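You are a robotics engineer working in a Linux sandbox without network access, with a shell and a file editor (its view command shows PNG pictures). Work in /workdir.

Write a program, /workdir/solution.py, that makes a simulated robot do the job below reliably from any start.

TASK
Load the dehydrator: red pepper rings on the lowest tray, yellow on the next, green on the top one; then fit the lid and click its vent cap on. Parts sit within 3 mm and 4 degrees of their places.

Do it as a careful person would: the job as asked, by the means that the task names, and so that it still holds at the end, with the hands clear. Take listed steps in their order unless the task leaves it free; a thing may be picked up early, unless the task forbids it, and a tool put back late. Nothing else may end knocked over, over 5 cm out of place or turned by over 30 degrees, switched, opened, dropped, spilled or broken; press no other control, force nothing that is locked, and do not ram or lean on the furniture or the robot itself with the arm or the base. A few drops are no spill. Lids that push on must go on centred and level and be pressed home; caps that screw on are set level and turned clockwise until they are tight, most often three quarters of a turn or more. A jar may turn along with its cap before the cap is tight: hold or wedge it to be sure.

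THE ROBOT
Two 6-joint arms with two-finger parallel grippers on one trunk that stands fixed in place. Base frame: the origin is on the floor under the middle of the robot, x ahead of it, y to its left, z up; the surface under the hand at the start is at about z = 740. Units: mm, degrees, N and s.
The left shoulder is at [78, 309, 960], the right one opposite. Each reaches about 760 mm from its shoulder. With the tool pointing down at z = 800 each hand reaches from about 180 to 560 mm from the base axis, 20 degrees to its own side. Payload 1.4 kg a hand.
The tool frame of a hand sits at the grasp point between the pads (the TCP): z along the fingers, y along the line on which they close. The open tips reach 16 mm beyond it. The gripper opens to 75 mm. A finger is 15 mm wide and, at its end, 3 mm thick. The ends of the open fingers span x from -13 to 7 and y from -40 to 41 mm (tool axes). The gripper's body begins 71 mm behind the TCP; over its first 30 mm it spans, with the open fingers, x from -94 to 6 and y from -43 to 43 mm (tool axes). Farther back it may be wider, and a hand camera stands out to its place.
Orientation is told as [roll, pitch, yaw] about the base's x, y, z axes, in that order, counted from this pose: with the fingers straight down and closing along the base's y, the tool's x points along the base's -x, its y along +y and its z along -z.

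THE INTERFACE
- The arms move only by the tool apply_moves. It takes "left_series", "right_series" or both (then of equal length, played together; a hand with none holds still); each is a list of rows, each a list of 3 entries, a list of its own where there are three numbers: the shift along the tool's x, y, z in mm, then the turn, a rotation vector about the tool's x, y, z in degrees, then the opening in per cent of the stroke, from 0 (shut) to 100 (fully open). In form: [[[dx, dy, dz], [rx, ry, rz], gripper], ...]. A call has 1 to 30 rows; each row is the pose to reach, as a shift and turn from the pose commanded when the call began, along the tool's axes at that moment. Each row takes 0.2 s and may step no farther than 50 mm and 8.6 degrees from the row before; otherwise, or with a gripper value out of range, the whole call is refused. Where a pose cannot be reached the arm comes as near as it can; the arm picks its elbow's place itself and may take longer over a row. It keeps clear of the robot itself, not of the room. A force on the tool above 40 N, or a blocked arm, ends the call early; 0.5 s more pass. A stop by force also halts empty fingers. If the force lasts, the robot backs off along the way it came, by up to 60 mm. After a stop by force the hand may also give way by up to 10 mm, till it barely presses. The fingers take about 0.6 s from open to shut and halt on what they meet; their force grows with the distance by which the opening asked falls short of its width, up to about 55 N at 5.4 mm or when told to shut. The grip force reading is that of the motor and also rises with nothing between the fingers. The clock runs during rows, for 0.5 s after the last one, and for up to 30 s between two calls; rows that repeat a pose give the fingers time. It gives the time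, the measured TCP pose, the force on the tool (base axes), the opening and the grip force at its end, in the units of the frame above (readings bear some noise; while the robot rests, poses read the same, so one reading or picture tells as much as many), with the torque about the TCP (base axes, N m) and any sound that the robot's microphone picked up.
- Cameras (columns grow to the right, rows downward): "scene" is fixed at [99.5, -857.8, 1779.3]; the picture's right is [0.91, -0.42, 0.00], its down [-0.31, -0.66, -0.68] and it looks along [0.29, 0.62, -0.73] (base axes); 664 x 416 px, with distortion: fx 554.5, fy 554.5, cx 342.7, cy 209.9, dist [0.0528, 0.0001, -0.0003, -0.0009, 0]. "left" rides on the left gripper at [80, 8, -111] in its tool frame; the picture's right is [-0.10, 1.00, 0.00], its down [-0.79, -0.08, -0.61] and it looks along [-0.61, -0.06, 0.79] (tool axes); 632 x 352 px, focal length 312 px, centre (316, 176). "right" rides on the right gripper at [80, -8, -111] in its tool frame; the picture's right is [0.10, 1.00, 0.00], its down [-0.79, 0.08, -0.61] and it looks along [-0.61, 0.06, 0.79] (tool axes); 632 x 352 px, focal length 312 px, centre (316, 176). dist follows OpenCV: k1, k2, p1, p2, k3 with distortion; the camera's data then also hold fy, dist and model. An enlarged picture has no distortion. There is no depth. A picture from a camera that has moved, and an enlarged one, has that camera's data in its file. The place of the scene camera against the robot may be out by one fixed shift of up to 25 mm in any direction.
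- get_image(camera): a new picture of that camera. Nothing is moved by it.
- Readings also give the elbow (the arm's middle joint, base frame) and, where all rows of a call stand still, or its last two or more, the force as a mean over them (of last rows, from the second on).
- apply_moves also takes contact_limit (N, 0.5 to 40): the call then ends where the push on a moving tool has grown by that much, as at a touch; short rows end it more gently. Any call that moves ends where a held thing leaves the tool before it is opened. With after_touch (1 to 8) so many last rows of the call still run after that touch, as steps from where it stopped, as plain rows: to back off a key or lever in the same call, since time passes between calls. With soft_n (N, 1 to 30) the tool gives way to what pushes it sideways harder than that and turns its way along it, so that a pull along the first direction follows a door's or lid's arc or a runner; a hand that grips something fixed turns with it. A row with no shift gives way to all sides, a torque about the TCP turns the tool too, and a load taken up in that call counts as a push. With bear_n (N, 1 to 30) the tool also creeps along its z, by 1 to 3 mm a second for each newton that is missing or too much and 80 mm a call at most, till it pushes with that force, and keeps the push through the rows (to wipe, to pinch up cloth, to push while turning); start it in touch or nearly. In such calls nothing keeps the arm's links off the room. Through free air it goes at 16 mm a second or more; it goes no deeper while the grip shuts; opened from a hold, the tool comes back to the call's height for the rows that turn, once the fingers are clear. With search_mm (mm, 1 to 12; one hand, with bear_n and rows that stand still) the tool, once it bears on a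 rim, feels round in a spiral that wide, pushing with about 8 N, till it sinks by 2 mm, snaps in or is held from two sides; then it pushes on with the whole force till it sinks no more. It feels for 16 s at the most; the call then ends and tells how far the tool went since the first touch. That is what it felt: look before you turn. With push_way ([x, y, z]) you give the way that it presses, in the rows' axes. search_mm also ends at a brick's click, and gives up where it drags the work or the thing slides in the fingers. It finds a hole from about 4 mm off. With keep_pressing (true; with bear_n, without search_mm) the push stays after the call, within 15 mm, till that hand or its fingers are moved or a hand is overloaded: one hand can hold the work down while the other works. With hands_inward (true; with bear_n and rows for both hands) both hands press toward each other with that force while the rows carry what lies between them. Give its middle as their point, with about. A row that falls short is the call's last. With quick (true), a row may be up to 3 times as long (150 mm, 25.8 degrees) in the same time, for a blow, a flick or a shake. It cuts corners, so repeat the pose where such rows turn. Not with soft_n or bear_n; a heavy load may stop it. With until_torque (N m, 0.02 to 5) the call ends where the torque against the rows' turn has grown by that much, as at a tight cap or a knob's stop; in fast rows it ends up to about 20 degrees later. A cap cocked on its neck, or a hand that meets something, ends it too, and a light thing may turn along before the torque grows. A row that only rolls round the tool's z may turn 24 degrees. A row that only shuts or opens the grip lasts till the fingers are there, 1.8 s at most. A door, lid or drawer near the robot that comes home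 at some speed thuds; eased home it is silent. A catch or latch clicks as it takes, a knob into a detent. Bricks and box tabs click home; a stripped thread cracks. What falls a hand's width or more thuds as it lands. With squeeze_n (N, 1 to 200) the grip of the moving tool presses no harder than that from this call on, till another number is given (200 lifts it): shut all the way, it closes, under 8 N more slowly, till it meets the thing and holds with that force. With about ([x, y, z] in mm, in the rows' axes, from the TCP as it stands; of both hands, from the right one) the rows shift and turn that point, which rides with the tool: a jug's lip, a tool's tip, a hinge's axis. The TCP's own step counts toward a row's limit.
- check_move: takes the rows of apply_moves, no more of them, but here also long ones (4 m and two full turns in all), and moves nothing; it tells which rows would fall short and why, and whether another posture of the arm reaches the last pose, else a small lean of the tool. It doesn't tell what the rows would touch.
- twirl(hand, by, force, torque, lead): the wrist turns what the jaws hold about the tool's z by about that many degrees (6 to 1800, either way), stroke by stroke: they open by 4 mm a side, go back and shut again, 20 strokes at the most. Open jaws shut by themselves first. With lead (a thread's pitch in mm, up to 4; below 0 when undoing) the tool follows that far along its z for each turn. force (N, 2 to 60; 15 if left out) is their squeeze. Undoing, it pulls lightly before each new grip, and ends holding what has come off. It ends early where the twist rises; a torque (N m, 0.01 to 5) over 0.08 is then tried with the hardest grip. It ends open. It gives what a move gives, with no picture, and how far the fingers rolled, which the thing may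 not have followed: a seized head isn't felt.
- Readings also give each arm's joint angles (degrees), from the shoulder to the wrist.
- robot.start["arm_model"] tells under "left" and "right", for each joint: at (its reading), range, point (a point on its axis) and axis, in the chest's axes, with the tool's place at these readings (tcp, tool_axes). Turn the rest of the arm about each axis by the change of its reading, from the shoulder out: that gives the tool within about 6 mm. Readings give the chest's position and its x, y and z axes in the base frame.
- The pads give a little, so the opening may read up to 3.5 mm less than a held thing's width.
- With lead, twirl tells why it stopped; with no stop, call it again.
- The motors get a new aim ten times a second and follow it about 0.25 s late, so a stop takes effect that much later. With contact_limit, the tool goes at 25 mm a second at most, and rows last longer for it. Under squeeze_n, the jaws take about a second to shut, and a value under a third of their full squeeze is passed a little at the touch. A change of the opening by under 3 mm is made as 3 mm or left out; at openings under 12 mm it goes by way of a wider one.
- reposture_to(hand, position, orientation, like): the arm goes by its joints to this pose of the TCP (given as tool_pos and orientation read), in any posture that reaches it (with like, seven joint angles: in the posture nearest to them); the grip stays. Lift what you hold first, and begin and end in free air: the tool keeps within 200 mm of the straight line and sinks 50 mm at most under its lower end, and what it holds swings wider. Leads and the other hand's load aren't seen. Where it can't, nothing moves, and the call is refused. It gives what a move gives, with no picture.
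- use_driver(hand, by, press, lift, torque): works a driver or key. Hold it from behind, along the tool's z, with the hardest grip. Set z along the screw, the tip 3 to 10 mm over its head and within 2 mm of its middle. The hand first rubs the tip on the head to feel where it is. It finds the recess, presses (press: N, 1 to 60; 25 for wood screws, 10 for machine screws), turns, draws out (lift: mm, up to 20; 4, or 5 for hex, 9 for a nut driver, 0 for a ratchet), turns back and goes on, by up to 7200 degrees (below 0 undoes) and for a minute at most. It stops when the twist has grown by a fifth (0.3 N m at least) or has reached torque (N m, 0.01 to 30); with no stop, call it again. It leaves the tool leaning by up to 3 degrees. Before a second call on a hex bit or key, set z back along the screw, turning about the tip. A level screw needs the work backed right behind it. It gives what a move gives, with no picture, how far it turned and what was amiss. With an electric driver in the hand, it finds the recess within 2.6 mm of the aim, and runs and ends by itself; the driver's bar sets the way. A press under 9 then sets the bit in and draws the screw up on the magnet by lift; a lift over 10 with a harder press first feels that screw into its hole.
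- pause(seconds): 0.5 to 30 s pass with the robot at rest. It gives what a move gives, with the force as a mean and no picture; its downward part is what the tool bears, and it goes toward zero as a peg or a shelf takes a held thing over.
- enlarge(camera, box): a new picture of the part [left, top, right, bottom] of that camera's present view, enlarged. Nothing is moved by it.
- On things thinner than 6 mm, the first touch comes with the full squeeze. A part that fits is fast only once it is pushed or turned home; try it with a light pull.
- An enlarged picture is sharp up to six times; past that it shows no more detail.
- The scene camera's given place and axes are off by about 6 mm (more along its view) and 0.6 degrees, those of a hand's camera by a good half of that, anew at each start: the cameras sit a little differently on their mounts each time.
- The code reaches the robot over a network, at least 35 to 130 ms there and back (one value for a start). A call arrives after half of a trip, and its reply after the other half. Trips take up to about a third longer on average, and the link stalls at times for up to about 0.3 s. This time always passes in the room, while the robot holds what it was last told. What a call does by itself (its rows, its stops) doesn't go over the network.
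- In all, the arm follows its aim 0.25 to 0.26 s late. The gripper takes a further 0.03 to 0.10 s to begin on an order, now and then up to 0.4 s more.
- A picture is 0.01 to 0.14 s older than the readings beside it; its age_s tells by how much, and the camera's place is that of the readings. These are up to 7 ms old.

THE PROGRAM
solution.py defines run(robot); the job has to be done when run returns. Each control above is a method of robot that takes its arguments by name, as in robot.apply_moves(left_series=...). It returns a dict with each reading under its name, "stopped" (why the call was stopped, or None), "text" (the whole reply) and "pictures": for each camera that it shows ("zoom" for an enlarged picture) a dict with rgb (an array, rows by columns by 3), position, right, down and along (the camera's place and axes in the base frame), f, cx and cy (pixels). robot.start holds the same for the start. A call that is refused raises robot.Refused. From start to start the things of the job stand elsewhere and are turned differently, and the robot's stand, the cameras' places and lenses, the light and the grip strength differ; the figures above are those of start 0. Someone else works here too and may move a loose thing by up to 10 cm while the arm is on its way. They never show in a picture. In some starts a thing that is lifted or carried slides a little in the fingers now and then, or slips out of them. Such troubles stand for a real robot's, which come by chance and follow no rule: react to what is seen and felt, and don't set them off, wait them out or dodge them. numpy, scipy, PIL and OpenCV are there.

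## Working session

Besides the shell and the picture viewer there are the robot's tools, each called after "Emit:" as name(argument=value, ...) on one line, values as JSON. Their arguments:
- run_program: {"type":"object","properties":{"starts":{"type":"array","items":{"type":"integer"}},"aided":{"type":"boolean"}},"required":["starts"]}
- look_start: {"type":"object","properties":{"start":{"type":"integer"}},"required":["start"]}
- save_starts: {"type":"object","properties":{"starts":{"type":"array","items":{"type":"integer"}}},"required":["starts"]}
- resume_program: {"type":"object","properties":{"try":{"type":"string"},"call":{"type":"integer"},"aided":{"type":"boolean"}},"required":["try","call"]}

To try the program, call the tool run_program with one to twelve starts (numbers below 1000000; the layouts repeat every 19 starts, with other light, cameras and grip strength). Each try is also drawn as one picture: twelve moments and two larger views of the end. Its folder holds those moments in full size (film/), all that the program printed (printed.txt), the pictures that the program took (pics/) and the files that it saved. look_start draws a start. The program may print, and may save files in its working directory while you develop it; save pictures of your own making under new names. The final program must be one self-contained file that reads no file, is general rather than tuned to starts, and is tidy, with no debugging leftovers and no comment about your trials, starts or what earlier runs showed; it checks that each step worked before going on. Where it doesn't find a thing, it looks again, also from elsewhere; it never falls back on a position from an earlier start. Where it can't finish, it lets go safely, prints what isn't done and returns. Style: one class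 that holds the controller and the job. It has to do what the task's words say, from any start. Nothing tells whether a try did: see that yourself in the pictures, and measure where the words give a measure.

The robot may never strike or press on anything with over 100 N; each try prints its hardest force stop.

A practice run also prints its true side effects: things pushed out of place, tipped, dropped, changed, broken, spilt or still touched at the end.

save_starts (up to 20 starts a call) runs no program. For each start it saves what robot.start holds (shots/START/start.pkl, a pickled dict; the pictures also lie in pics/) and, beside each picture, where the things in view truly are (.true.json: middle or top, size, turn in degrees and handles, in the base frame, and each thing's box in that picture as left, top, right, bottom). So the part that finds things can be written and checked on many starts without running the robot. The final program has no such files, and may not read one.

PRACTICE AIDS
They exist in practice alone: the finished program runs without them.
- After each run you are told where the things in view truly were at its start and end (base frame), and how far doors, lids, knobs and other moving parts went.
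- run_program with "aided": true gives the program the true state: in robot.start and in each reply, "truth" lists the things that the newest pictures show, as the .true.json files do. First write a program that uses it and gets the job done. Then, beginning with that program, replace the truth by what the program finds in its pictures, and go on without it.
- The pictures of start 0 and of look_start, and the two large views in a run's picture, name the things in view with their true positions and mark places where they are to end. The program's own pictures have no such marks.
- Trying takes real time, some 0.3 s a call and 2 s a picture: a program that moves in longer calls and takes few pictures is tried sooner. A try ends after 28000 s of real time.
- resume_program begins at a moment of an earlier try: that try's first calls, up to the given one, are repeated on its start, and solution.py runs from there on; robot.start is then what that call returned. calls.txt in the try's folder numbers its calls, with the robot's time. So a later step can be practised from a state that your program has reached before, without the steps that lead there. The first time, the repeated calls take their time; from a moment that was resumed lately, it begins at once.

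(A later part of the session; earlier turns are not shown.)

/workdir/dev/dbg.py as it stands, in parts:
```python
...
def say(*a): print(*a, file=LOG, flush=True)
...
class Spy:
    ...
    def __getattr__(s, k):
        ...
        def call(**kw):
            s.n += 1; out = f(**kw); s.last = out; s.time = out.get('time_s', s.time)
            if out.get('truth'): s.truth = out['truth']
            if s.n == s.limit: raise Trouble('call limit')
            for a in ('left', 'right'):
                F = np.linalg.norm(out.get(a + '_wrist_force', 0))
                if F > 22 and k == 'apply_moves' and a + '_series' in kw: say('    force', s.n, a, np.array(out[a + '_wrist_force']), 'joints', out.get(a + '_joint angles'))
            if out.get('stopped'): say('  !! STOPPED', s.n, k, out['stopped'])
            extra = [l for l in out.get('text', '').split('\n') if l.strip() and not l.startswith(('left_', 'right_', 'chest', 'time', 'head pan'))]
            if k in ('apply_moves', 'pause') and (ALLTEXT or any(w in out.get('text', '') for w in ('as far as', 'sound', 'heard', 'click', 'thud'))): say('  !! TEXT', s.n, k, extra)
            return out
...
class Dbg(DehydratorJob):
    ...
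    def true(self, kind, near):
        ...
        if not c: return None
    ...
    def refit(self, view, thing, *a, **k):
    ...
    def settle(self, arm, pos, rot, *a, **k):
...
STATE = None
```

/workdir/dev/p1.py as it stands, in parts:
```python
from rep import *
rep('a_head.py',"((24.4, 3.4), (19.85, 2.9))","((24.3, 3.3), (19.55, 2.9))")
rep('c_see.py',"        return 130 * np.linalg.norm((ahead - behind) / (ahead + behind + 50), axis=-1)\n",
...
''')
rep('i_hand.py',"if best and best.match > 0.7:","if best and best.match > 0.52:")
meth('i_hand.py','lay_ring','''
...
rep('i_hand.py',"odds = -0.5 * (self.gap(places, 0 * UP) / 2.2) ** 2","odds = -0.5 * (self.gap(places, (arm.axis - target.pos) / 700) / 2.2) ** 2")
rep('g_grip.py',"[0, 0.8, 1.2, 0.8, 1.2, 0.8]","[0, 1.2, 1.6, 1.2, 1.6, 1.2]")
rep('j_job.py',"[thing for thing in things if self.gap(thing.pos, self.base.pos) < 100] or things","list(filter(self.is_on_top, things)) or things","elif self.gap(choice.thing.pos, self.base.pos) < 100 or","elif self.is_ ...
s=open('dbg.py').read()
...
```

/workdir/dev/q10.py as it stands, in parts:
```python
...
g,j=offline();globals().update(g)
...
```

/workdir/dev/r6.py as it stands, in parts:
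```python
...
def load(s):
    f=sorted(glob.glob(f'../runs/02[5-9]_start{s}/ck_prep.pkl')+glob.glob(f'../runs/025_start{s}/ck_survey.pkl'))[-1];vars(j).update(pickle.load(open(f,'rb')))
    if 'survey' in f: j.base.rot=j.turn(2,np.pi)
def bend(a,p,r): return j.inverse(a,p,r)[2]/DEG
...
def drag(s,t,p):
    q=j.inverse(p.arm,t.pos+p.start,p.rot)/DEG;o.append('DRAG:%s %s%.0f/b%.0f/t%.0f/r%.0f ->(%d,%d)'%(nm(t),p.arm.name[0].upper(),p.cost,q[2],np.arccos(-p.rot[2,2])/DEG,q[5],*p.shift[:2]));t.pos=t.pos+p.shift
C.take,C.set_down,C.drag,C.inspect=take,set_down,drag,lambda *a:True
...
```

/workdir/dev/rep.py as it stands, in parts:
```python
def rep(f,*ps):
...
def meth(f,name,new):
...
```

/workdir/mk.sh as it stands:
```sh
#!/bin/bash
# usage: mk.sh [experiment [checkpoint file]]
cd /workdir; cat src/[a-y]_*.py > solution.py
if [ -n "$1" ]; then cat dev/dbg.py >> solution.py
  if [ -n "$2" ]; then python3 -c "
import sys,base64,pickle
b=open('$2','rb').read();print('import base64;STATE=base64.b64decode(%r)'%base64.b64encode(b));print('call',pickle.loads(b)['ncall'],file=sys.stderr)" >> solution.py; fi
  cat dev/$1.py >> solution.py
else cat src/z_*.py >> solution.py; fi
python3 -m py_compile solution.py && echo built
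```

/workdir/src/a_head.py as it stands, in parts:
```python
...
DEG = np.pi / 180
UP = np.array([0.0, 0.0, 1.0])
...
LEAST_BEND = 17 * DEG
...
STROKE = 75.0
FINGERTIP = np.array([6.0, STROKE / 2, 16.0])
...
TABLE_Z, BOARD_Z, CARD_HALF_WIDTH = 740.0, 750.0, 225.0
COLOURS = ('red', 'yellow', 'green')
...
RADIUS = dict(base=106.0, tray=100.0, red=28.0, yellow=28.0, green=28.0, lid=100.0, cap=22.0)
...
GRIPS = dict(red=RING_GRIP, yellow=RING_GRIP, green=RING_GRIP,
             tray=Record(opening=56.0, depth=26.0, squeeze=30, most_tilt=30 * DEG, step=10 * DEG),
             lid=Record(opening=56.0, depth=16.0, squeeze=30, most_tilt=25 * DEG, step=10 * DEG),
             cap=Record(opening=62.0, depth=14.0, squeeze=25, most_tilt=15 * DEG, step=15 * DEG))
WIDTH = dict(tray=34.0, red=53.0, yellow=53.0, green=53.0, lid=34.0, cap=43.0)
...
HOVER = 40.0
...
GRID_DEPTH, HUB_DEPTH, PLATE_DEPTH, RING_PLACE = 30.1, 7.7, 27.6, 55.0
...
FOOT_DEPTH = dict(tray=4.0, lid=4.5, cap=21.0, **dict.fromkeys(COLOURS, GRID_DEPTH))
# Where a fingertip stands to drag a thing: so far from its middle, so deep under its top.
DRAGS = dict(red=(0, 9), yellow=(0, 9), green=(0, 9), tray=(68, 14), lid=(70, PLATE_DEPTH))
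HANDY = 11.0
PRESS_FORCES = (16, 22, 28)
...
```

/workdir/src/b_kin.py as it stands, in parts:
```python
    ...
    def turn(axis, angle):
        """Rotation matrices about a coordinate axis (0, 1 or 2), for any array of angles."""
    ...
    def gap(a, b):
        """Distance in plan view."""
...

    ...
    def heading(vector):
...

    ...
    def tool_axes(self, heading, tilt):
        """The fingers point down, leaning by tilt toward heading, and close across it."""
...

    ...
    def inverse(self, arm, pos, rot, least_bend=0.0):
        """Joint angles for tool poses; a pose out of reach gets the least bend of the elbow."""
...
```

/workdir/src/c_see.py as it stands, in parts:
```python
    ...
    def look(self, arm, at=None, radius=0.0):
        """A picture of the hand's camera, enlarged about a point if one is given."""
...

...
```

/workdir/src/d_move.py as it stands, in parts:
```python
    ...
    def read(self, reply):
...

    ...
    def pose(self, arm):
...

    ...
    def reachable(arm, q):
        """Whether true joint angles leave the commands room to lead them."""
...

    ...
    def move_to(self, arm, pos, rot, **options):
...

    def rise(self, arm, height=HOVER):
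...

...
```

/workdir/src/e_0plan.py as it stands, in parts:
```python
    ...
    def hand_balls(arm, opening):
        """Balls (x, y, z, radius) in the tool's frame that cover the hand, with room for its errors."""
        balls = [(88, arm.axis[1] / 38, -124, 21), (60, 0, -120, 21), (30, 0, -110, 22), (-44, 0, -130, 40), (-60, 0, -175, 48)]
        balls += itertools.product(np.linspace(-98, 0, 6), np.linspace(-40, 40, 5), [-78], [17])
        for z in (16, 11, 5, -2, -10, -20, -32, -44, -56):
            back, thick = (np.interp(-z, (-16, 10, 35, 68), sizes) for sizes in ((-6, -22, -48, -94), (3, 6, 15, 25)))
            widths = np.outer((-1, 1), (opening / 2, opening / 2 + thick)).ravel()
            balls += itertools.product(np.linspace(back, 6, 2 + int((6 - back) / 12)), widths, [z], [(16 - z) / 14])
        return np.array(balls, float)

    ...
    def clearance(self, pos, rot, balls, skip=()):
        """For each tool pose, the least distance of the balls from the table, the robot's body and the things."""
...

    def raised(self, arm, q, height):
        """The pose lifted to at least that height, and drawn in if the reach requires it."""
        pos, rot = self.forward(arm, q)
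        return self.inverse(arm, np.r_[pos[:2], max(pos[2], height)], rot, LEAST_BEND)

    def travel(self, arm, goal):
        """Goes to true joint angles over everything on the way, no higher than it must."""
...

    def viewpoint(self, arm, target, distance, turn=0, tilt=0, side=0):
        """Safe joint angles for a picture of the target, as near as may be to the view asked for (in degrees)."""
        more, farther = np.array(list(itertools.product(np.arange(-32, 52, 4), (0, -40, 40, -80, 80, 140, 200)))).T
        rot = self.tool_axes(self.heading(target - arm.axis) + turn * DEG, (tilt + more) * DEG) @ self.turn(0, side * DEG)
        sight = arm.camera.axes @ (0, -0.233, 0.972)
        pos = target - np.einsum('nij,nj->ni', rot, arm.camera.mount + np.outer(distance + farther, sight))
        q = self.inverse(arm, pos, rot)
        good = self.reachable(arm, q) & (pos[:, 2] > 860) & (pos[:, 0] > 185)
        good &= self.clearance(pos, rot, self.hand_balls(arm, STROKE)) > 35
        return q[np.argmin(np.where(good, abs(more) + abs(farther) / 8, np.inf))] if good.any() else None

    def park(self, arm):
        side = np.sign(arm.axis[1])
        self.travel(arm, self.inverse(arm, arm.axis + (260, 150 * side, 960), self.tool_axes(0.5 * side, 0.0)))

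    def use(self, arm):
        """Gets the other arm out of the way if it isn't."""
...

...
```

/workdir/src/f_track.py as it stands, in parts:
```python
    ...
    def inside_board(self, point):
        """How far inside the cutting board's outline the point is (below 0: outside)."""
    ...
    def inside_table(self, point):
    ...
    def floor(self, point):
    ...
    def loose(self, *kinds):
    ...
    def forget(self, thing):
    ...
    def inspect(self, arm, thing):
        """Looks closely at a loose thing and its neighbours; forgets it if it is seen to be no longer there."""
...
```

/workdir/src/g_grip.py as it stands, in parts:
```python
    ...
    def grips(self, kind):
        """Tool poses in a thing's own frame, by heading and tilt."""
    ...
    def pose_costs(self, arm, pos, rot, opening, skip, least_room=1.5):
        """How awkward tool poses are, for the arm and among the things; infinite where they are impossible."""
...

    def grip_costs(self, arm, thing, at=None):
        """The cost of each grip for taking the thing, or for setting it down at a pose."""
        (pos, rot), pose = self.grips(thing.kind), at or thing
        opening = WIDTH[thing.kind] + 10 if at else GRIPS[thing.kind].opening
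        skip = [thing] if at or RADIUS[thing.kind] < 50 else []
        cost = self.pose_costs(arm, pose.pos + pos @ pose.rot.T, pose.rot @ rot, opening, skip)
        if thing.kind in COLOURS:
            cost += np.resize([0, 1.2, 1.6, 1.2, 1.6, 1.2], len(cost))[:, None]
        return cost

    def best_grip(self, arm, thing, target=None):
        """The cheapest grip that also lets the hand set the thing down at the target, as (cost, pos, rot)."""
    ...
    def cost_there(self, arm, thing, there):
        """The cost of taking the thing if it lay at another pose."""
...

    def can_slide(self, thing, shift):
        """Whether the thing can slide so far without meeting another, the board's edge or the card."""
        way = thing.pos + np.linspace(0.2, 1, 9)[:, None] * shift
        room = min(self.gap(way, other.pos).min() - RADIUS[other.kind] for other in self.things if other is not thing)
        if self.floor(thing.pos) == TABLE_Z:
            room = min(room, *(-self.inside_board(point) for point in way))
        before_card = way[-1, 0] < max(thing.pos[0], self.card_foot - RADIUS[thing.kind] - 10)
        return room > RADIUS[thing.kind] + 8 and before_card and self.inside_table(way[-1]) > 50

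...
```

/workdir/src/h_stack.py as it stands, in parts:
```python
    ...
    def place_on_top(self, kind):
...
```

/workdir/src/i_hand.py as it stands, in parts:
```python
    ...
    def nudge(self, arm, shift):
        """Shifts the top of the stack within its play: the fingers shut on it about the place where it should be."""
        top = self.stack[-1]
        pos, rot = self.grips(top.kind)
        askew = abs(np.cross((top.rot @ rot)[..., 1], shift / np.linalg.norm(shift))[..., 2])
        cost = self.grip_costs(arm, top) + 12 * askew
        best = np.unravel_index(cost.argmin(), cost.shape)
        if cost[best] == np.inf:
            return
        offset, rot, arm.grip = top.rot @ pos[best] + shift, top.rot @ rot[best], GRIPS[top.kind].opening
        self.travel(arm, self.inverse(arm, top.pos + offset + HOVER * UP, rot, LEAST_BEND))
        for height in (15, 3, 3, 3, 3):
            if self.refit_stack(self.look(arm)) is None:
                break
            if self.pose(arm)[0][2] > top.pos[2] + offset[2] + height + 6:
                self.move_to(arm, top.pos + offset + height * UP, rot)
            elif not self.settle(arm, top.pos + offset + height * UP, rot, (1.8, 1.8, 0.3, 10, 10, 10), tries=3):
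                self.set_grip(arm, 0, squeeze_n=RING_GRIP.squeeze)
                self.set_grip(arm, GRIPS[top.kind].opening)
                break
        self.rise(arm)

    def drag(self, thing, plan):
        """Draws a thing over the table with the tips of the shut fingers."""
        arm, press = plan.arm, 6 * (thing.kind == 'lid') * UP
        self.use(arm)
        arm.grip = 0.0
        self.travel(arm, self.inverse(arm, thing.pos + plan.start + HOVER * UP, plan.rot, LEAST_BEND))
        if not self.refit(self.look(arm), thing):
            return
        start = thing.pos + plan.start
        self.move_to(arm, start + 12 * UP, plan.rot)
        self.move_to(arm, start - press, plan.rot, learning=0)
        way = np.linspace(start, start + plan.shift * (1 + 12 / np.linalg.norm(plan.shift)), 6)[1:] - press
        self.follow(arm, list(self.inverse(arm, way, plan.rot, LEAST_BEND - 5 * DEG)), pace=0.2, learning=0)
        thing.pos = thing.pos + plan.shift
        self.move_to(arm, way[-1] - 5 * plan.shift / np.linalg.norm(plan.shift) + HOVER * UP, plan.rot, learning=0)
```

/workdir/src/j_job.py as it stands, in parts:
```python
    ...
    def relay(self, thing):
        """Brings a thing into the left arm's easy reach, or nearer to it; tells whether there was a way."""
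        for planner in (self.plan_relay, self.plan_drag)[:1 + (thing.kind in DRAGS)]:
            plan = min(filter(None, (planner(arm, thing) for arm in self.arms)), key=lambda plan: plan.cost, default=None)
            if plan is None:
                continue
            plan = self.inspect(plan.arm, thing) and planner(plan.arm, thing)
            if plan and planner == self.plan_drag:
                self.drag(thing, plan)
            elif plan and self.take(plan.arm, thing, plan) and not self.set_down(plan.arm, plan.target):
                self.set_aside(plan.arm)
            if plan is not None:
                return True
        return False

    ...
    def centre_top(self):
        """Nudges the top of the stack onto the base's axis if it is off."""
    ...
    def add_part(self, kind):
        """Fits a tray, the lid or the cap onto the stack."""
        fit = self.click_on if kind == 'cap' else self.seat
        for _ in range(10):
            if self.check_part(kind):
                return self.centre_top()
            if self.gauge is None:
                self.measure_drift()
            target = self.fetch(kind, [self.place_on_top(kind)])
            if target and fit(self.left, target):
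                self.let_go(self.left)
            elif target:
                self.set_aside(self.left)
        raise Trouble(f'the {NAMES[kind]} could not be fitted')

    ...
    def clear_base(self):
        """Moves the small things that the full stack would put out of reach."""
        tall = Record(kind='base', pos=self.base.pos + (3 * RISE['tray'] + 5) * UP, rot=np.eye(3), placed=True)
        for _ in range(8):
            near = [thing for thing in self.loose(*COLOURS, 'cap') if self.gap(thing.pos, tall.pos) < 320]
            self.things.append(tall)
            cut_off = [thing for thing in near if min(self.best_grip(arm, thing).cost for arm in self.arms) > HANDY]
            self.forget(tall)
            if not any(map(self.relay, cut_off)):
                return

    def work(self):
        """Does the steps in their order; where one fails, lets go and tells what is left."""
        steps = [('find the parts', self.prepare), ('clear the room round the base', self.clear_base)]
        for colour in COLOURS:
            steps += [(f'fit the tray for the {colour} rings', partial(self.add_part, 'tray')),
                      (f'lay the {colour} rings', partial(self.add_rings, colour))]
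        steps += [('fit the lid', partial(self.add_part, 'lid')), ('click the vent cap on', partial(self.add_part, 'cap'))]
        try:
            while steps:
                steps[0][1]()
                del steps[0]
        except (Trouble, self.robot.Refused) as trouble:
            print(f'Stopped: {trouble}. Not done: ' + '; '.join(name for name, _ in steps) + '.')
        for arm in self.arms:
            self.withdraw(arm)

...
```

View /workdir/dev/m2.png

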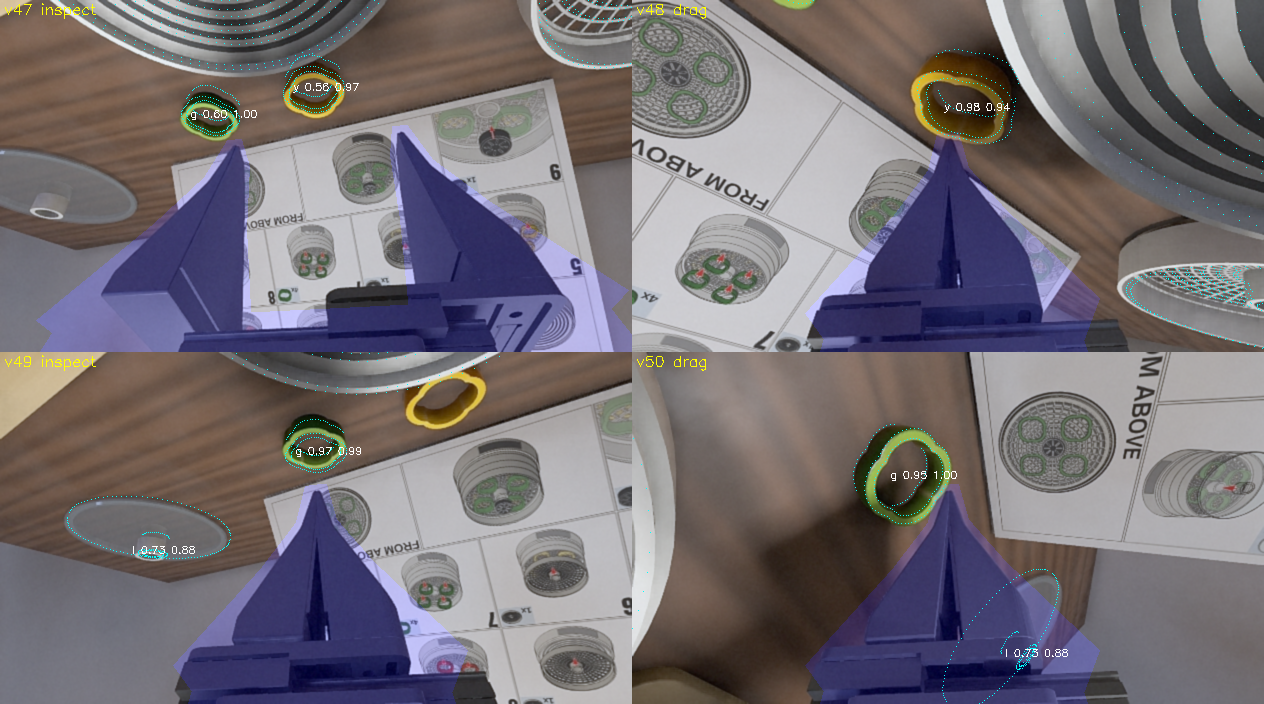

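View /workdir/dev/m1.png

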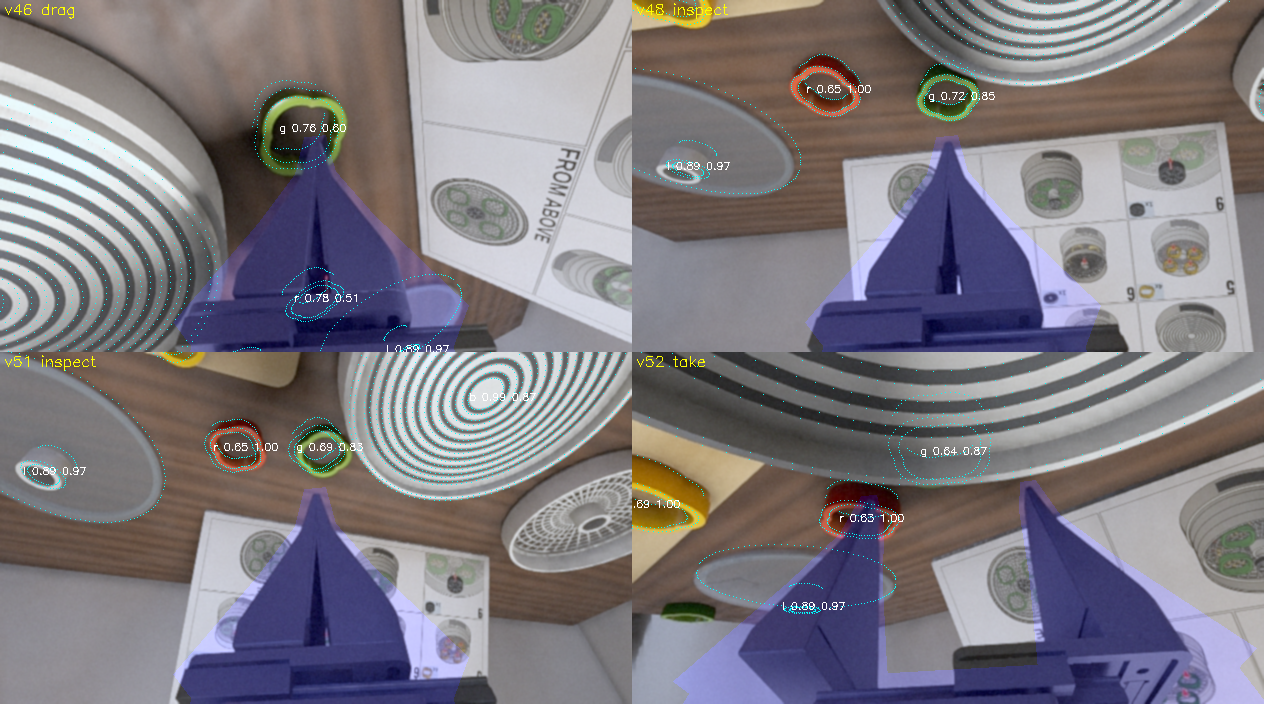

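```bash
cd /workdir/dev && cat > t1.py <<'E'
from off import *
run=sys.argv[1];kind=sys.argv[2];xy=np.array(sys.argv[3:5],float);last=None
for f in sorted(glob.glob(f'/workdir/runs/{run}/v*.pkl')):
    d=pickle.load(open(f,'rb'))
    for t in d['truth'] or []:
        if t['name'].startswith(kind) and np.linalg.norm(np.array(t['centre'][:2])-xy)<float(sys.argv[5]):
            s=(t['centre'],t['yaw'],t['tilt'])
            if s!=last: print(f[-8:],d['call'],d['tag'],s)
            last=s
E
python3 t1.py 027_start0 green 640 30 80 | head; python3 t1.py 027_start6 green 640 300 70 | head
```

```text
v001.pkl 5  ([683.0, 56.0, 748.0], -60.0, 0)
v051.pkl 131 check_part ([611.0, 14.0, 765.0], -68.0, 83)
v001.pkl 5  ([668.0, 345.0, 748.0], -29.0, 0)
v047.pkl 108 inspect ([657.0, 291.0, 748.0], -32.0, 0)
v050.pkl 118 inspect ([619.0, 273.0, 748.0], -33.0, 0)
```

View /workdir/runs/027_start0/film.png

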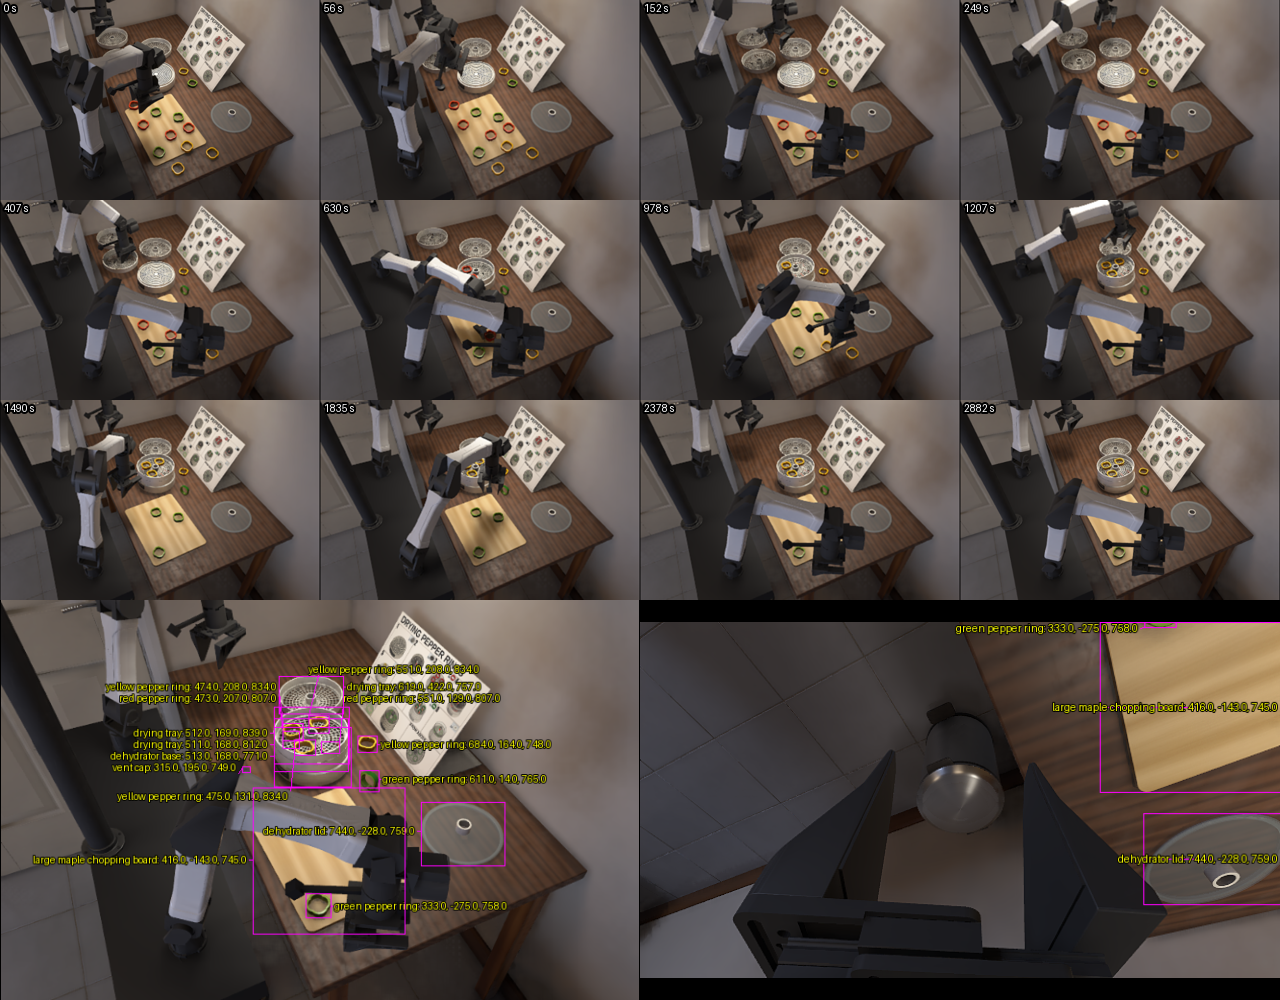

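```bash
cd /workdir && cat > dev/exp.py <<'E'
class X(Dbg):
    def report(s, arm, thing, want):
        s.look(arm); t = s.true(thing.kind, thing.pos); p, r = s.pose(arm); tip = p + 16 * r[:, 2]
        say('     tip', tip.round(1), 'miss', (p - want).round(1), 'F', s.robot.last.get(arm.name + '_wrist_force'), 'bend %.0f' % (arm.q[2] / DEG), 'ring', t and (t.pos, t.tilt))
    def drag(s, thing, plan):
        arm = plan.arm; s.use(arm); arm.grip = 0.0
        say('plan', plan.shift, 'z', plan.rot[:, 2], 'q', s.inverse(arm, thing.pos + plan.start, plan.rot) / DEG)
        s.travel(arm, s.inverse(arm, thing.pos + plan.start + HOVER * UP, plan.rot, LEAST_BEND))
        s.refit(s.look(arm), thing); start = thing.pos + plan.start
        s.move_to(arm, start + 12 * UP, plan.rot); s.report(arm, thing, start + 12 * UP)
        t = Record(**vars(thing)); s.refit(s.look(arm), t)
        s.move_to(arm, start, plan.rot, learning=0); s.report(arm, thing, start)
        s.refit(s.look(arm), t)
        way = np.linspace(start, start + plan.shift * (1 + 12 / np.linalg.norm(plan.shift)), 6)[1:]
        for p in way:
            s.move_to(arm, p, plan.rot, learning=0); s.report(arm, thing, p)
        thing.pos = thing.pos + plan.shift
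        for h in (.2, .4, 1):
            p = way[-1] + h * (-5 * plan.shift / np.linalg.norm(plan.shift) + HOVER * UP)
            s.move_to(arm, p, plan.rot, learning=0); s.report(arm, thing, p)
    def main(s):
        s.base.rot = s.turn(2, np.pi); s.clear_base()
def run(robot): X(robot, STATE).main()
E
./mk.sh exp runs/027_start0/ck_survey.pkl
```

```text
builtcall 103
```

Emit:
resume_program(try="027_start0", call=103, aided=true)

```text
start 0: the program ran to its end; ended at 344 s after 55 calls; force stops 0; side effects: none; picture: runs/028_start0/film.png
truly, at the start (base frame, mm): dehydrator base middle [513.0, 168.0, 771.0], turned -90.0 degrees; drying tray middle [374.0, 406.0, 757.0], turned -4.0 degrees; red pepper ring middle [420.0, -213.0, 758.0], turned 95.0 degrees; red pepper ring middle [327.0, -104.0, 758.0], turned 25.0 degrees; red pepper ring middle [515.0, -211.0, 758.0], turned -164.0 degrees; red pepper ring middle [331.0, 30.0, 758.0], turned -35.0 degrees; drying tray middle [408.0, 646.0, 757.0], turned 7.0 degrees; yellow pepper ring middle [684.0, 164.0, 748.0], turned 42.0 degrees; yellow pepper ring middle [459.0, -300.0, 758.0], turned -155.0 degrees; yellow pepper ring middle [376.0, -375.0, 748.0], turned -81.0 degrees; yellow pepper ring middle [546.0, -372.0, 748.0], turned -77.0 degrees; drying tray middle [619.0, 422.0, 757.0], turned 5.0 degrees; green pepper ring middle [683.0, 56.0, 748.0], turned -60.0 degrees; green pepper ring middle [333.0, -275.0, 758.0], turned 35.0 degrees; green pepper ring middle [413.0, -58.0, 758.0], turned 1.0 degrees; green pepper ring middle [500.0, -133.0, 758.0], turned 165.0 degrees
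truly, at the end (base frame, mm): dehydrator base middle [513.0, 168.0, 771.0], turned -90.0 degrees; drying tray middle [374.0, 406.0, 757.0], turned -4.0 degrees; red pepper ring middle [420.0, -213.0, 758.0], turned 95.0 degrees; red pepper ring middle [327.0, -104.0, 758.0], turned 25.0 degrees; red pepper ring middle [515.0, -211.0, 758.0], turned -164.0 degrees; drying tray middle [408.0, 646.0, 757.0], turned 7.0 degrees; yellow pepper ring middle [459.0, -300.0, 758.0], turned -155.0 degrees; yellow pepper ring middle [376.0, -375.0, 748.0], turned -81.0 degrees; yellow pepper ring middle [546.0, -372.0, 748.0], turned -77.0 degrees; drying tray middle [619.0, 422.0, 757.0], turned 5.0 degrees; green pepper ring middle [675.0, 54.0, 748.0], turned -51.0 degrees; green pepper ring middle [333.0, -275.0, 758.0], turned 35.0 degrees; green pepper ring middle [413.0, -58.0, 758.0], turned 1.0 degrees; dehydrator lid middle [744.0, -228.0, 759.0], turned -40.0 degrees; vent cap middle [315.0, 195.0, 749.0], turned -120.0 degrees; large maple chopping board middle [416.0, -144.0, 745.0], turned -88.0 degrees
```

```bash
cd /workdir/runs && cut -c1-190 $(ls -d 028*)/log.txt
```

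```text
>clear_base 103
>relay 103 yellow [671.9 172.2 756.2] yaw 46.5 lean 0.6
>inspect 103 left yellow [671.9 172.2 756.2] yaw 46.5 lean 0.6
plan [-31.06 115.91   0.  ] z [ 0.5   0.03 -0.87] q [ -10.3    74.89   24.11 -128.3     6.76   56.86]
   refit v2 yellow [681.1 170.  759.4] yaw -47.7 lean 0.5 d [ 4.  -2.5  2. ] m 0.95 s 0.96  | true [684. 164. 756.] 42.0 0
     tip [677.5 170.3 755.9] miss [-3.4  0.3 -9.4] F None bend 18 ring (array([684., 164., 756.]), 0)
   refit v4 yellow [681.4 171.  756.3] yaw -47.8 lean 0.6 d [ 0.3  1.  -3.1] m 0.66 s 0.77  | true [684. 164. 756.] 42.0 0
     tip [679.4 169.1 751.4] miss [-1.6 -0.9 -1.9] F None bend 20 ring (array([684., 164., 756.]), 0)
   refit v6 yellow [681.5 170.3 758.2] yaw -47.8 lean 1.1 d [ 0.1 -0.6  1.9] m 0.56 s 0.67  | true [684. 164. 756.] 42.0 0
     tip [675.  195.  756.5] miss [ 0.6 -0.4  3.1] F None bend 31 ring (array([684., 165., 756.]), 0)
     tip [667.  222.2 752.1] miss [-0.3  1.1 -1.2] F None bend 38 ring (array([667., 199., 774.]), 78)
     tip [658.8 247.7 751.2] miss [-1.6  1.2 -2.1] F None bend 44 ring (array([662., 200., 773.]), 83)
     tip [651.3 272.6 751.2] miss [-2.4  0.6 -2.1] F None bend 49 ring (array([662., 200., 773.]), 83)
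     tip [645.1 297.6 751.9] miss [-1.7  0.  -1.4] F None bend 52 ring (array([662., 200., 773.]), 83)
     tip [644.3 297.7 756.2] miss [-2.7  1.1 -5.1] F None bend 52 ring (array([662., 200., 773.]), 83)
     tip [645.1 297.3 765.1] miss [-2.2  1.7 -4.2] F None bend 51 ring (array([662., 200., 773.]), 83)
     tip [646.  293.3 790.4] miss [-2.1  0.6 -2.9] F None bend 49 ring (array([662., 200., 773.]), 83)
>relay 131 green [679.1  62.9 755.3] yaw 31.0 lean 0.7
>inspect 131 left green [679.1  62.9 755.3] yaw 31.0 lean 0.7
plan [-84.85 -84.85   0.  ] z [ 0.4  -0.3  -0.87] q [ -23.12   76.45   25.08 -130.88   -6.49 -101.36]
   refit v16 green [676.4  59.3 757. ] yaw 31.4 lean 0.8 d [ 1.8 -2.4  1.9] m 0.92 s 0.87  | true [683.  56. 756.] -60.0 0
     tip [670.4  62.3 755.3] miss [-5.8  2.9 -7.5] F None bend 25 ring (array([683.,  56., 756.]), 0)
   refit v18 green [675.3  59.5 756.2] yaw 31.7 lean 1.4 d [-1.1  0.2 -0.8] m 0.88 s 0.74  | true [683.  56. 756.] -60.0 0
     tip [677.3  59.1 749.7] miss [ 0.9 -0.2 -1.3] F None bend 22 ring (array([683.,  56., 756.]), 0)
   refit v20 green [676.3  59.  756.1] yaw 31.5 lean 0.9 d [ 0.9 -0.5 -0.1] m 0.86 s 0.69  | true [683.  56. 756.] -60.0 0
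     tip [662.   38.6 757.7] miss [ 3.9 -1.9  6.6] F None bend 32 ring (array([680.,  53., 756.]), 0)
     tip [638.1  22.6 749.5] miss [-0.9  0.7 -1.5] F None bend 39 ring (array([653.,  37., 773.]), 84)
     tip [619.1   2.4 750.3] miss [-1.2 -0.9 -0.6] F None bend 43 ring (array([675.,  54., 756.]), 0)
     tip [600.4 -15.3 749.9] miss [-1.2  0.  -1. ] F None bend 46 ring (array([675.,  54., 756.]), 0)
     tip [580.7 -34.5 748.4] miss [-2.3 -0.5 -2.5] F None bend 49 ring (array([675.,  54., 756.]), 0)
     tip [581.4 -31.9 755.1] miss [-2.3  1.4 -3.8] F None bend 49 ring (array([675.,  54., 756.]), 0)
     tip [581.6 -30.4 764.9] miss [-2.8  2.1 -2. ] F None bend 49 ring (array([675.,  54., 756.]), 0)
     tip [583.4 -27.2 784.8] miss [-3.1  3.1 -6. ] F None bend 48 ring (array([675.,  54., 756.]), 0)
CHECKPOINT 1_clear_base call 158 time 343.9
```

```bash
cd /workdir/dev && cp -r ../src ../dev/src_027 && cat > e1.py <<'E'
from rep import *
rep('a_head.py', """# Where a fingertip stands to drag a thing: so far from its middle, so deep under its top.
DRAGS = dict(red=(0, 9), yellow=(0, 9), green=(0, 9), tray=(68, 14), lid=(70, PLATE_DEPTH))
""", """# Where the fingertips drag a thing: so far from its middle, so deep under its top, and pressed so much deeper.
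DRAGS = dict(tray=(68, 14, 0), lid=(70, PLATE_DEPTH, 6), **dict.fromkeys(COLOURS, (0, 14, 4)))
""")
rep('e_0plan.py', "(-60, 0, -175, 48)]", "(-60, 0, -175, 48), (-44, 0, -235, 45)]",
'''    def raised(self''', '''    def hidden(self, arm, pos, rot, point):
        """For each tool pose, whether the stack stands between the hand's camera and a point beside it."""
        if not self.stack or self.gap(point, self.base.pos) < RADIUS['base']:
            return np.zeros(pos.shape[:-1], bool)
        line = np.linspace(point, pos + rot @ arm.camera.mount, 30)
        return ((self.gap(line, self.base.pos) < RADIUS['base'] + 8) & (line[..., 2] < self.stack[-1].pos[2] + 8)).any(0)

    def raised(self''')
meth('e_0plan.py', 'viewpoint', '''
    def viewpoint(self, arm, target, distance, turn=0, tilt=0, side=0):
        """Safe joint angles for a picture of the target, as near as may be to the view asked for (in degrees)."""
        more, farther, around = np.array(list(itertools.product(
            np.arange(-32, 52, 4), (0, -40, 40, -80, 80, 140, 200), (0, -30, 30, -60, 60, -90, 90)))).T
        rot = self.tool_axes(self.heading(target - arm.axis) + (turn + around) * DEG, (tilt + more) * DEG) @ self.turn(0, side * DEG)
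        sight = arm.camera.axes @ (0, -0.233, 0.972)
        pos = target - np.einsum('nij,nj->ni', rot, arm.camera.mount + np.outer(distance + farther, sight))
        q = self.inverse(arm, pos, rot)
        cost = abs(more) + abs(farther) / 8 + 60 * (around != 0) + abs(around) / 3 + 200 * self.hidden(arm, pos, rot, target)
        good = self.reachable(arm, q) & (pos[:, 2] > 860) & (pos[:, 0] > 185) & (self.gap(pos, arm.axis) > 150)
        if good.any():
            good[good] = self.clearance(pos[good], rot[good], self.hand_balls(arm, STROKE)) > 35
        return q[np.argmin(np.where(good, cost, np.inf))] if good.any() else None
''')
meth('g_grip.py', 'grip_costs', '''
    def grip_costs(self, arm, thing, at=None):
        """The cost of each grip for taking the thing, or for setting it down at a pose."""
        (pos, rot), pose, small = self.grips(thing.kind), at or thing, RADIUS[thing.kind] < 50
        pos, rot = pose.pos + pos @ pose.rot.T, pose.rot @ rot
        cost = self.pose_costs(arm, pos, rot, WIDTH[thing.kind] + 10 if at else GRIPS[thing.kind].opening, [thing] if at or small else [])
        if thing.kind in COLOURS:
            cost += np.resize([0, 1.2, 1.6, 1.2, 1.6, 1.2], len(cost))[:, None]
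        return np.where(small & self.hidden(arm, pos + 15 * UP, rot, pose.pos), np.inf, cost)
''')
meth('g_grip.py', 'can_slide', '''
    def slide(self, thing, way, length):
        """The points of a slide that bends round the base; None if the thing would meet another, the board's edge or the card."""
        along, radius = np.linspace(0, length, 1 + length // 20), RADIUS[thing.kind]
        points = thing.pos + np.outer(along, way)
        least = np.minimum(self.gap(thing.pos, self.base.pos) + along / 4, RADIUS['base'] + radius + 20)
        points += (points - self.base.pos) * (1, 1, 0) * np.maximum(least / self.gap(points, self.base.pos) - 1, 0)[:, None]
        rooms = [self.gap(points, other.pos) - RADIUS[other.kind] for other in self.things if other is not thing and not other.placed]
        rooms += [self.card_foot - points[:, 0], np.array([self.inside_table(point) - 50 + radius for point in points])]
        if self.floor(thing.pos) == TABLE_Z:
            rooms.append(np.array([-self.inside_board(point) for point in points]))
        clear = all(room.min() > min(room[0] - 2, radius + 8) for room in rooms)
        return points if clear and self.gap(points[1:], points[:-1]).max() < 30 else None
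''')
meth('g_grip.py', 'plan_drag', '''
    def strokes(self, thing):
        """Slides that make the thing easier to take, or at least bring it nearer, as (cost, points), the best first."""
        strokes = []
        for way, length in itertools.product(self.turn(2, np.arange(60, 301, 20) * DEG)[:, :, 0], (50, 80, 120, 160)):
            points = self.slide(thing, way, length)
            if points is not None:
                there = Record(kind=thing.kind, pos=points[-1], rot=thing.rot)
                gain = self.gap(thing.pos, self.left.axis) - self.gap(there.pos, self.left.axis)
                cost = min(*(self.cost_there(arm, thing, there) for arm in self.arms), 25 - gain / 10 if gain > 20 else np.inf)
                strokes.append((cost + length / 40, points))
        return sorted(strokes, key=lambda stroke: stroke[0])

    def plan_drag(self, arm, thing):
        """A stroke of the shut fingers' tips that draws the thing to where a hand can take it."""
        out, depth, _ = DRAGS[thing.kind]
        toward, tilt, roll = np.array(list(itertools.product(range(-90, 91, 18), range(5, 56, 10), range(-110, 111, 22)))).T * DEG
        rot = self.tool_axes(self.heading(thing.pos - arm.axis) + toward, tilt) @ self.turn(2, toward - roll)
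        tip = FINGERTIP[2] * rot[..., 2] - np.outer(FINGERTIP[0] * abs(rot[:, 2, 0]) - depth, UP)
        blind, best = self.hidden(arm, thing.pos - tip + 20 * UP, rot, thing.pos), Record(cost=np.inf)
        first = 0 if out else self.pose_costs(arm, thing.pos - tip, rot, 0.0, [thing])
        for after, points in self.strokes(thing) if np.isfinite(first).any() else ():
            way = (points[-1] - points[0]) / self.gap(points[-1], points[0])
            cost = after + first / 2 + 4 * blind + 4 * np.maximum(-rot[..., 2] @ way, 0)
            for step in (-1, len(points) // 2, 0)[:2 + bool(out)]:
                hopeful = cost < best.cost
                cost[hopeful] += self.pose_costs(arm, points[step] + out * way - tip[hopeful], rot[hopeful], 0.0, [thing] if step else []) / 2
            if cost.min() < best.cost:
                index = cost.argmin()
                best = Record(arm=arm, cost=cost[index], start=out * way - tip[index], rot=rot[index], path=points - points[0], blind=blind[index])
        return best if best.cost < np.inf else None
''')
meth('i_hand.py', 'drag', '''
    def drag(self, thing, plan):
        """Draws a thing over the table with the tips of the shut fingers, and looks where it has got to."""
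        arm, press = plan.arm, DRAGS[thing.kind][2] * UP
        self.use(arm)
        arm.grip = 0.0
        self.travel(arm, self.inverse(arm, thing.pos + plan.start + HOVER * UP, plan.rot, LEAST_BEND))
        for height in (26, 4):
            if not plan.blind and not self.refit(self.look(arm), thing):
                self.rise(arm)
                return
            self.move_to(arm, thing.pos + plan.start + height * UP, plan.rot)
        self.settle(arm, thing.pos + plan.start + 4 * UP, plan.rot, (0.25, 0.25, 0.3, 5, 5, 5), tries=3)
        path, last = thing.pos + plan.start + plan.path, plan.path[-1] - plan.path[-2]
        for point in (*path, path[-1] + 0.7 * last, path[-1] + 0.2 * last):
            self.move_to(arm, point - press, plan.rot, learning=0)
        thing.pos = thing.pos + plan.path[-1]
        self.rise(arm)
        arm.grip = STROKE
        self.inspect(arm, thing)
''')
rep('j_job.py', """                return self.centre_top()
            if self.gauge is None:""", """                return self.centre_top()
            self.clear_base()
            if self.gauge is None:""",
"""[('find the parts', self.prepare), ('clear the room round the base', self.clear_base)]""", "[('find the parts', self.prepare)]",
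"""            self.things.append(tall)
""", """            self.things, self.stack = self.things + [tall], self.stack + [tall]
""", """            self.forget(tall)
""", """            self.forget(self.stack.pop())
""")
E
python3 e1.py; cd ..; ./mk.sh; head -c 1500 dev/q10.py; sed -i 's/\*p.shift\[:2\]));t.pos=t.pos+p.shift/*p.path[-1,:2])+"B"*int(p.blind));t.pos=t.pos+p.path[-1]/' dev/r6.py; cd dev; python3 r6.py 0 3 5 6 & cd /workdir/dev; python3 r6.py 7 8 9 10 11 12 13 15; wait
```

```text
built
from off import *
g,j=offline();globals().update(g)
def kind(t):
    n=t['name'];return ([k for k in COUNT if k in n.split()[-1] or (k in COLOURS and n.startswith(k))]+[''])[0]
j.left,j.right=j.arms=[Record(name=n,axis=np.array([60.,y,0]),errors=np.zeros(15)) for n,y in(('left',300),('right',-300))]
for s in range(19):
    T={}
    for f in glob.glob(f'../shots/{s}/pics/*.true.json'):
        for t in json.load(open(f))['things']: T[tuple(t['centre'])]=t
    j.things=[Record(kind=kind(t),pos=np.array(t['centre'])+HEIGHT[kind(t)]/2*UP,rot=j.turn(2,t['yaw']*DEG),placed='base' in t['name']) for t in T.values() if kind(t)]
    j.base=[t for t in j.things if t.placed][0];j.stack=[j.base];j.board=None
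    j.card_foot=max(t.pos[0]+RADIUS[t.kind]+8 for t in j.things if abs(t.pos[1]-j.base.pos[1])<150);o=[];t0=time.time()
    for lev,col in enumerate(COLOURS):
        top=Record(kind='tray',pos=j.base.pos+26*(lev+1)*UP,rot=j.base.rot,placed=True)
        t=min(j.loose('tray'),key=lambda t:j.gap(t.pos,j.left.axis));c=j.best_grip(j.left,t,top).cost
        o.append('T%.0f'%c if c<np.inf else 'T[%.0f]'%j.best_grip(j.left,t).cost);j.forget(t);j.things.append(top);j.stack.append(top)
        for k,t in enumerate(j.loose(col)):
            tg=Record(kind=col,pos=top.pos+j.base.rot@j.turn(2,(45+90*k)*DEG)@[55,0,-14.1],rot=j.base.rot,placed=True)
            c=j.best_grip(j.left,t,tg).cost
            if c<np.inf: o.append('%.0f'%c)
            else:
                c=[j.best_grip(a,t).cost fTraceback (most recent call last):
  File "/workdir/dev/r6.py", line 28, in <module>
    j.stack.append(bring('tray',[j.place_on_top('tray')]));P=j.ring_places(col)
                                                             ~~~~~~~~~~~~~^^^^^
  File "core", line 1225, in ring_places
AttributeError: 'DehydratorJob' object has no attribute 'drift'
Traceback (most recent call last):
  File "/workdir/dev/r6.py", line 28, in <module>
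    j.stack.append(bring('tray',[j.place_on_top('tray')]));P=j.ring_places(col)
                                                             ~~~~~~~~~~~~~^^^^^
  File "core", line 1225, in ring_places
AttributeError: 'DehydratorJob' object has no attribute 'drift'
```

```bash
cd /workdir/dev; sed -i "s/    if 'survey' in f: j.base.rot/    j.drift=np.zeros(3)\n    if 'survey' in f: j.base.rot/" r6.py; export OMP_NUM_THREADS=1; python3 r6.py 0 3 5 6 7 8 & python3 r6.py 9 10 11 12 13 15; wait
```

```text
9 [474.02 200.9 ] |  relay:l(653,-199) R4/b32/t30 7s
0 [501.21 174.14] DRAG:y(670,173) L40/b30/t45/r43 ->(-21,44)B  DRAG:y(649,217) L11/b32/t15/r106 ->(8,49)  |  relay:g(672,67) L14/b25/t50  relay:l(740,-217) R10/b21/t50 9s
10 [460.67 211.89] |  relay:g(643,76) L9/b35/t40  relay:l(656,-112) R5/b34/t35 7s
3 [480.   312.94] |  relay:l(650,-18) R7/b40/t45 6s
11 [452.66 224.63] |  relay:l(732,-125) R11/b27/t55 7s
5 [475.88 227.62] |  relay:g(648,136) L9/b32/t40  relay:l(652,-101) R4/b38/t35 7s
12 [460.04 261.51] |  relay:l(684,-79) R9/b34/t50 6s
6 [519.09 360.59] DRAG:g(679,344) L22/b20/t35/r42 ->(-13,-78)  |  relay:t(421,846) L7/b37/t45  relay:t(636,631) L8/b30/t45  relay:g(665,265) L12/b21/t40  relay:l(704,12) L14/b23/t55 7s
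7 [513.5  266.55] |  relay:l(617,-74) R4/b32/t30 6s
13 [419.76 276.56] |  relay:t(625,651) L8/b30/t45  !!!g(671,418) inf  relay:l(684,-141) R6/b31/t40 7s
15 [420.27 329.57] |  relay:t(582,679) L6/b30/t40  relay:l(635,-24) R6/b38/t40 7s
8 [507.54 285.85] |  relay:t(662,666) L14/b23/t55  relay:g(693,151) L10/b30/t45  relay:l(701,-90) R9/b32/t50 7s
```

```bash
cd /workdir/dev; cat > r13.py <<'E'
# map of what can be done with a ring round the stack
src=open('r6.py').read().split("for s in [int")[0];exec(src)
s,levels=int(sys.argv[1]),[int(a) for a in sys.argv[2]]
for lev in levels:
    print('start',s,'trays',lev)
    for R in (136,175,215):
        row=[]
        for ang in range(-120,121,20):
            load(s);j.things=[j.base]+j.loose('lid');j.stack=[j.base];j.board=None
            for k in range(lev): t=j.place_on_top('tray');t.placed=True;j.stack.append(t);j.things.append(t)
            p=j.base.pos+j.turn(2,ang*DEG)@(R,0,0);p[2]=756
            if p[0]>j.card_foot-28 or j.gap(p,j.things[1].pos)<130: row.append('   -   ');continue
            ring=Record(kind='red',pos=p,rot=np.eye(3),placed=False);j.things.append(ring);o=[];res=''
            for _ in range(4):
                c=[j.best_grip(a,ring).cost for a in j.arms]
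                if min(c)<np.inf: res+='LR'[np.argmin(c)]+'%.0f'%min(c);break
                plan=min(filter(None,(j.plan_drag(a,ring) for a in j.arms)),key=lambda p:p.cost,default=None)
                if plan is None: res+='X';break
                res+='b' if plan.blind else 'd';ring.pos=ring.pos+plan.path[-1]
            row.append('%-7s'%res)
        print(R,''.join(row),flush=True)
E
export OMP_NUM_THREADS=1; time (python3 r13.py 8 03 > o1.txt & python3 r13.py 10 03 > o2.txt; wait); cat o1.txt o2.txt
```

```text
start 8 trays 0
136 L1     L2     L3     dL1    dL1    X      X      dL1    dL1    dL1    L3     L1     L1     
175 L1     L0     L1     L2     L7     dL2    dL3    dL2    L3     L2     L1     L0     L1     
215 L0     L1     L1     L2     L4     L9        -   L8     L3     L2     L1     L0     L0     
start 8 trays 3
136 L2     L3     L5     dL1    dL0    X      X      X      dL0    dL1    L4     L3     L2     
175 L1     L0     L1     L3     L8     X      X      X      L7     L2     L1     L0     L1     
215 L0     L1     L1     L2     L4     L9        -   L8     L3     L2     L1     L0     L0     
start 10 trays 0
136 L1     L1     L2     R6     dL1    dL1    dL1    dL1    dL0    L2     L2     L2     L1     
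175 L1     L0     L1     L2     L2     L5     L5     L2     L1     L0     L0     L0     L1     
215 R1     R1     R1     L2     L3     L8     L6     L4     L1     L1     L0     L0     L0     
start 10 trays 3
136 L2     L4     R5     R6     dL2    bL2    X      dL0    dL1    L3     L3     L3     L3     
175 L1     L0     L1     L2     R6     dL3    dL1    L5     L2     L0     L0     L0     L1     
215 L1     R1     R1     L2     L3     L8     L6     L4     L1     L1     L0     L0     L0     
real	0m6.700s
user	0m11.966s
sys	0m0.714s
```

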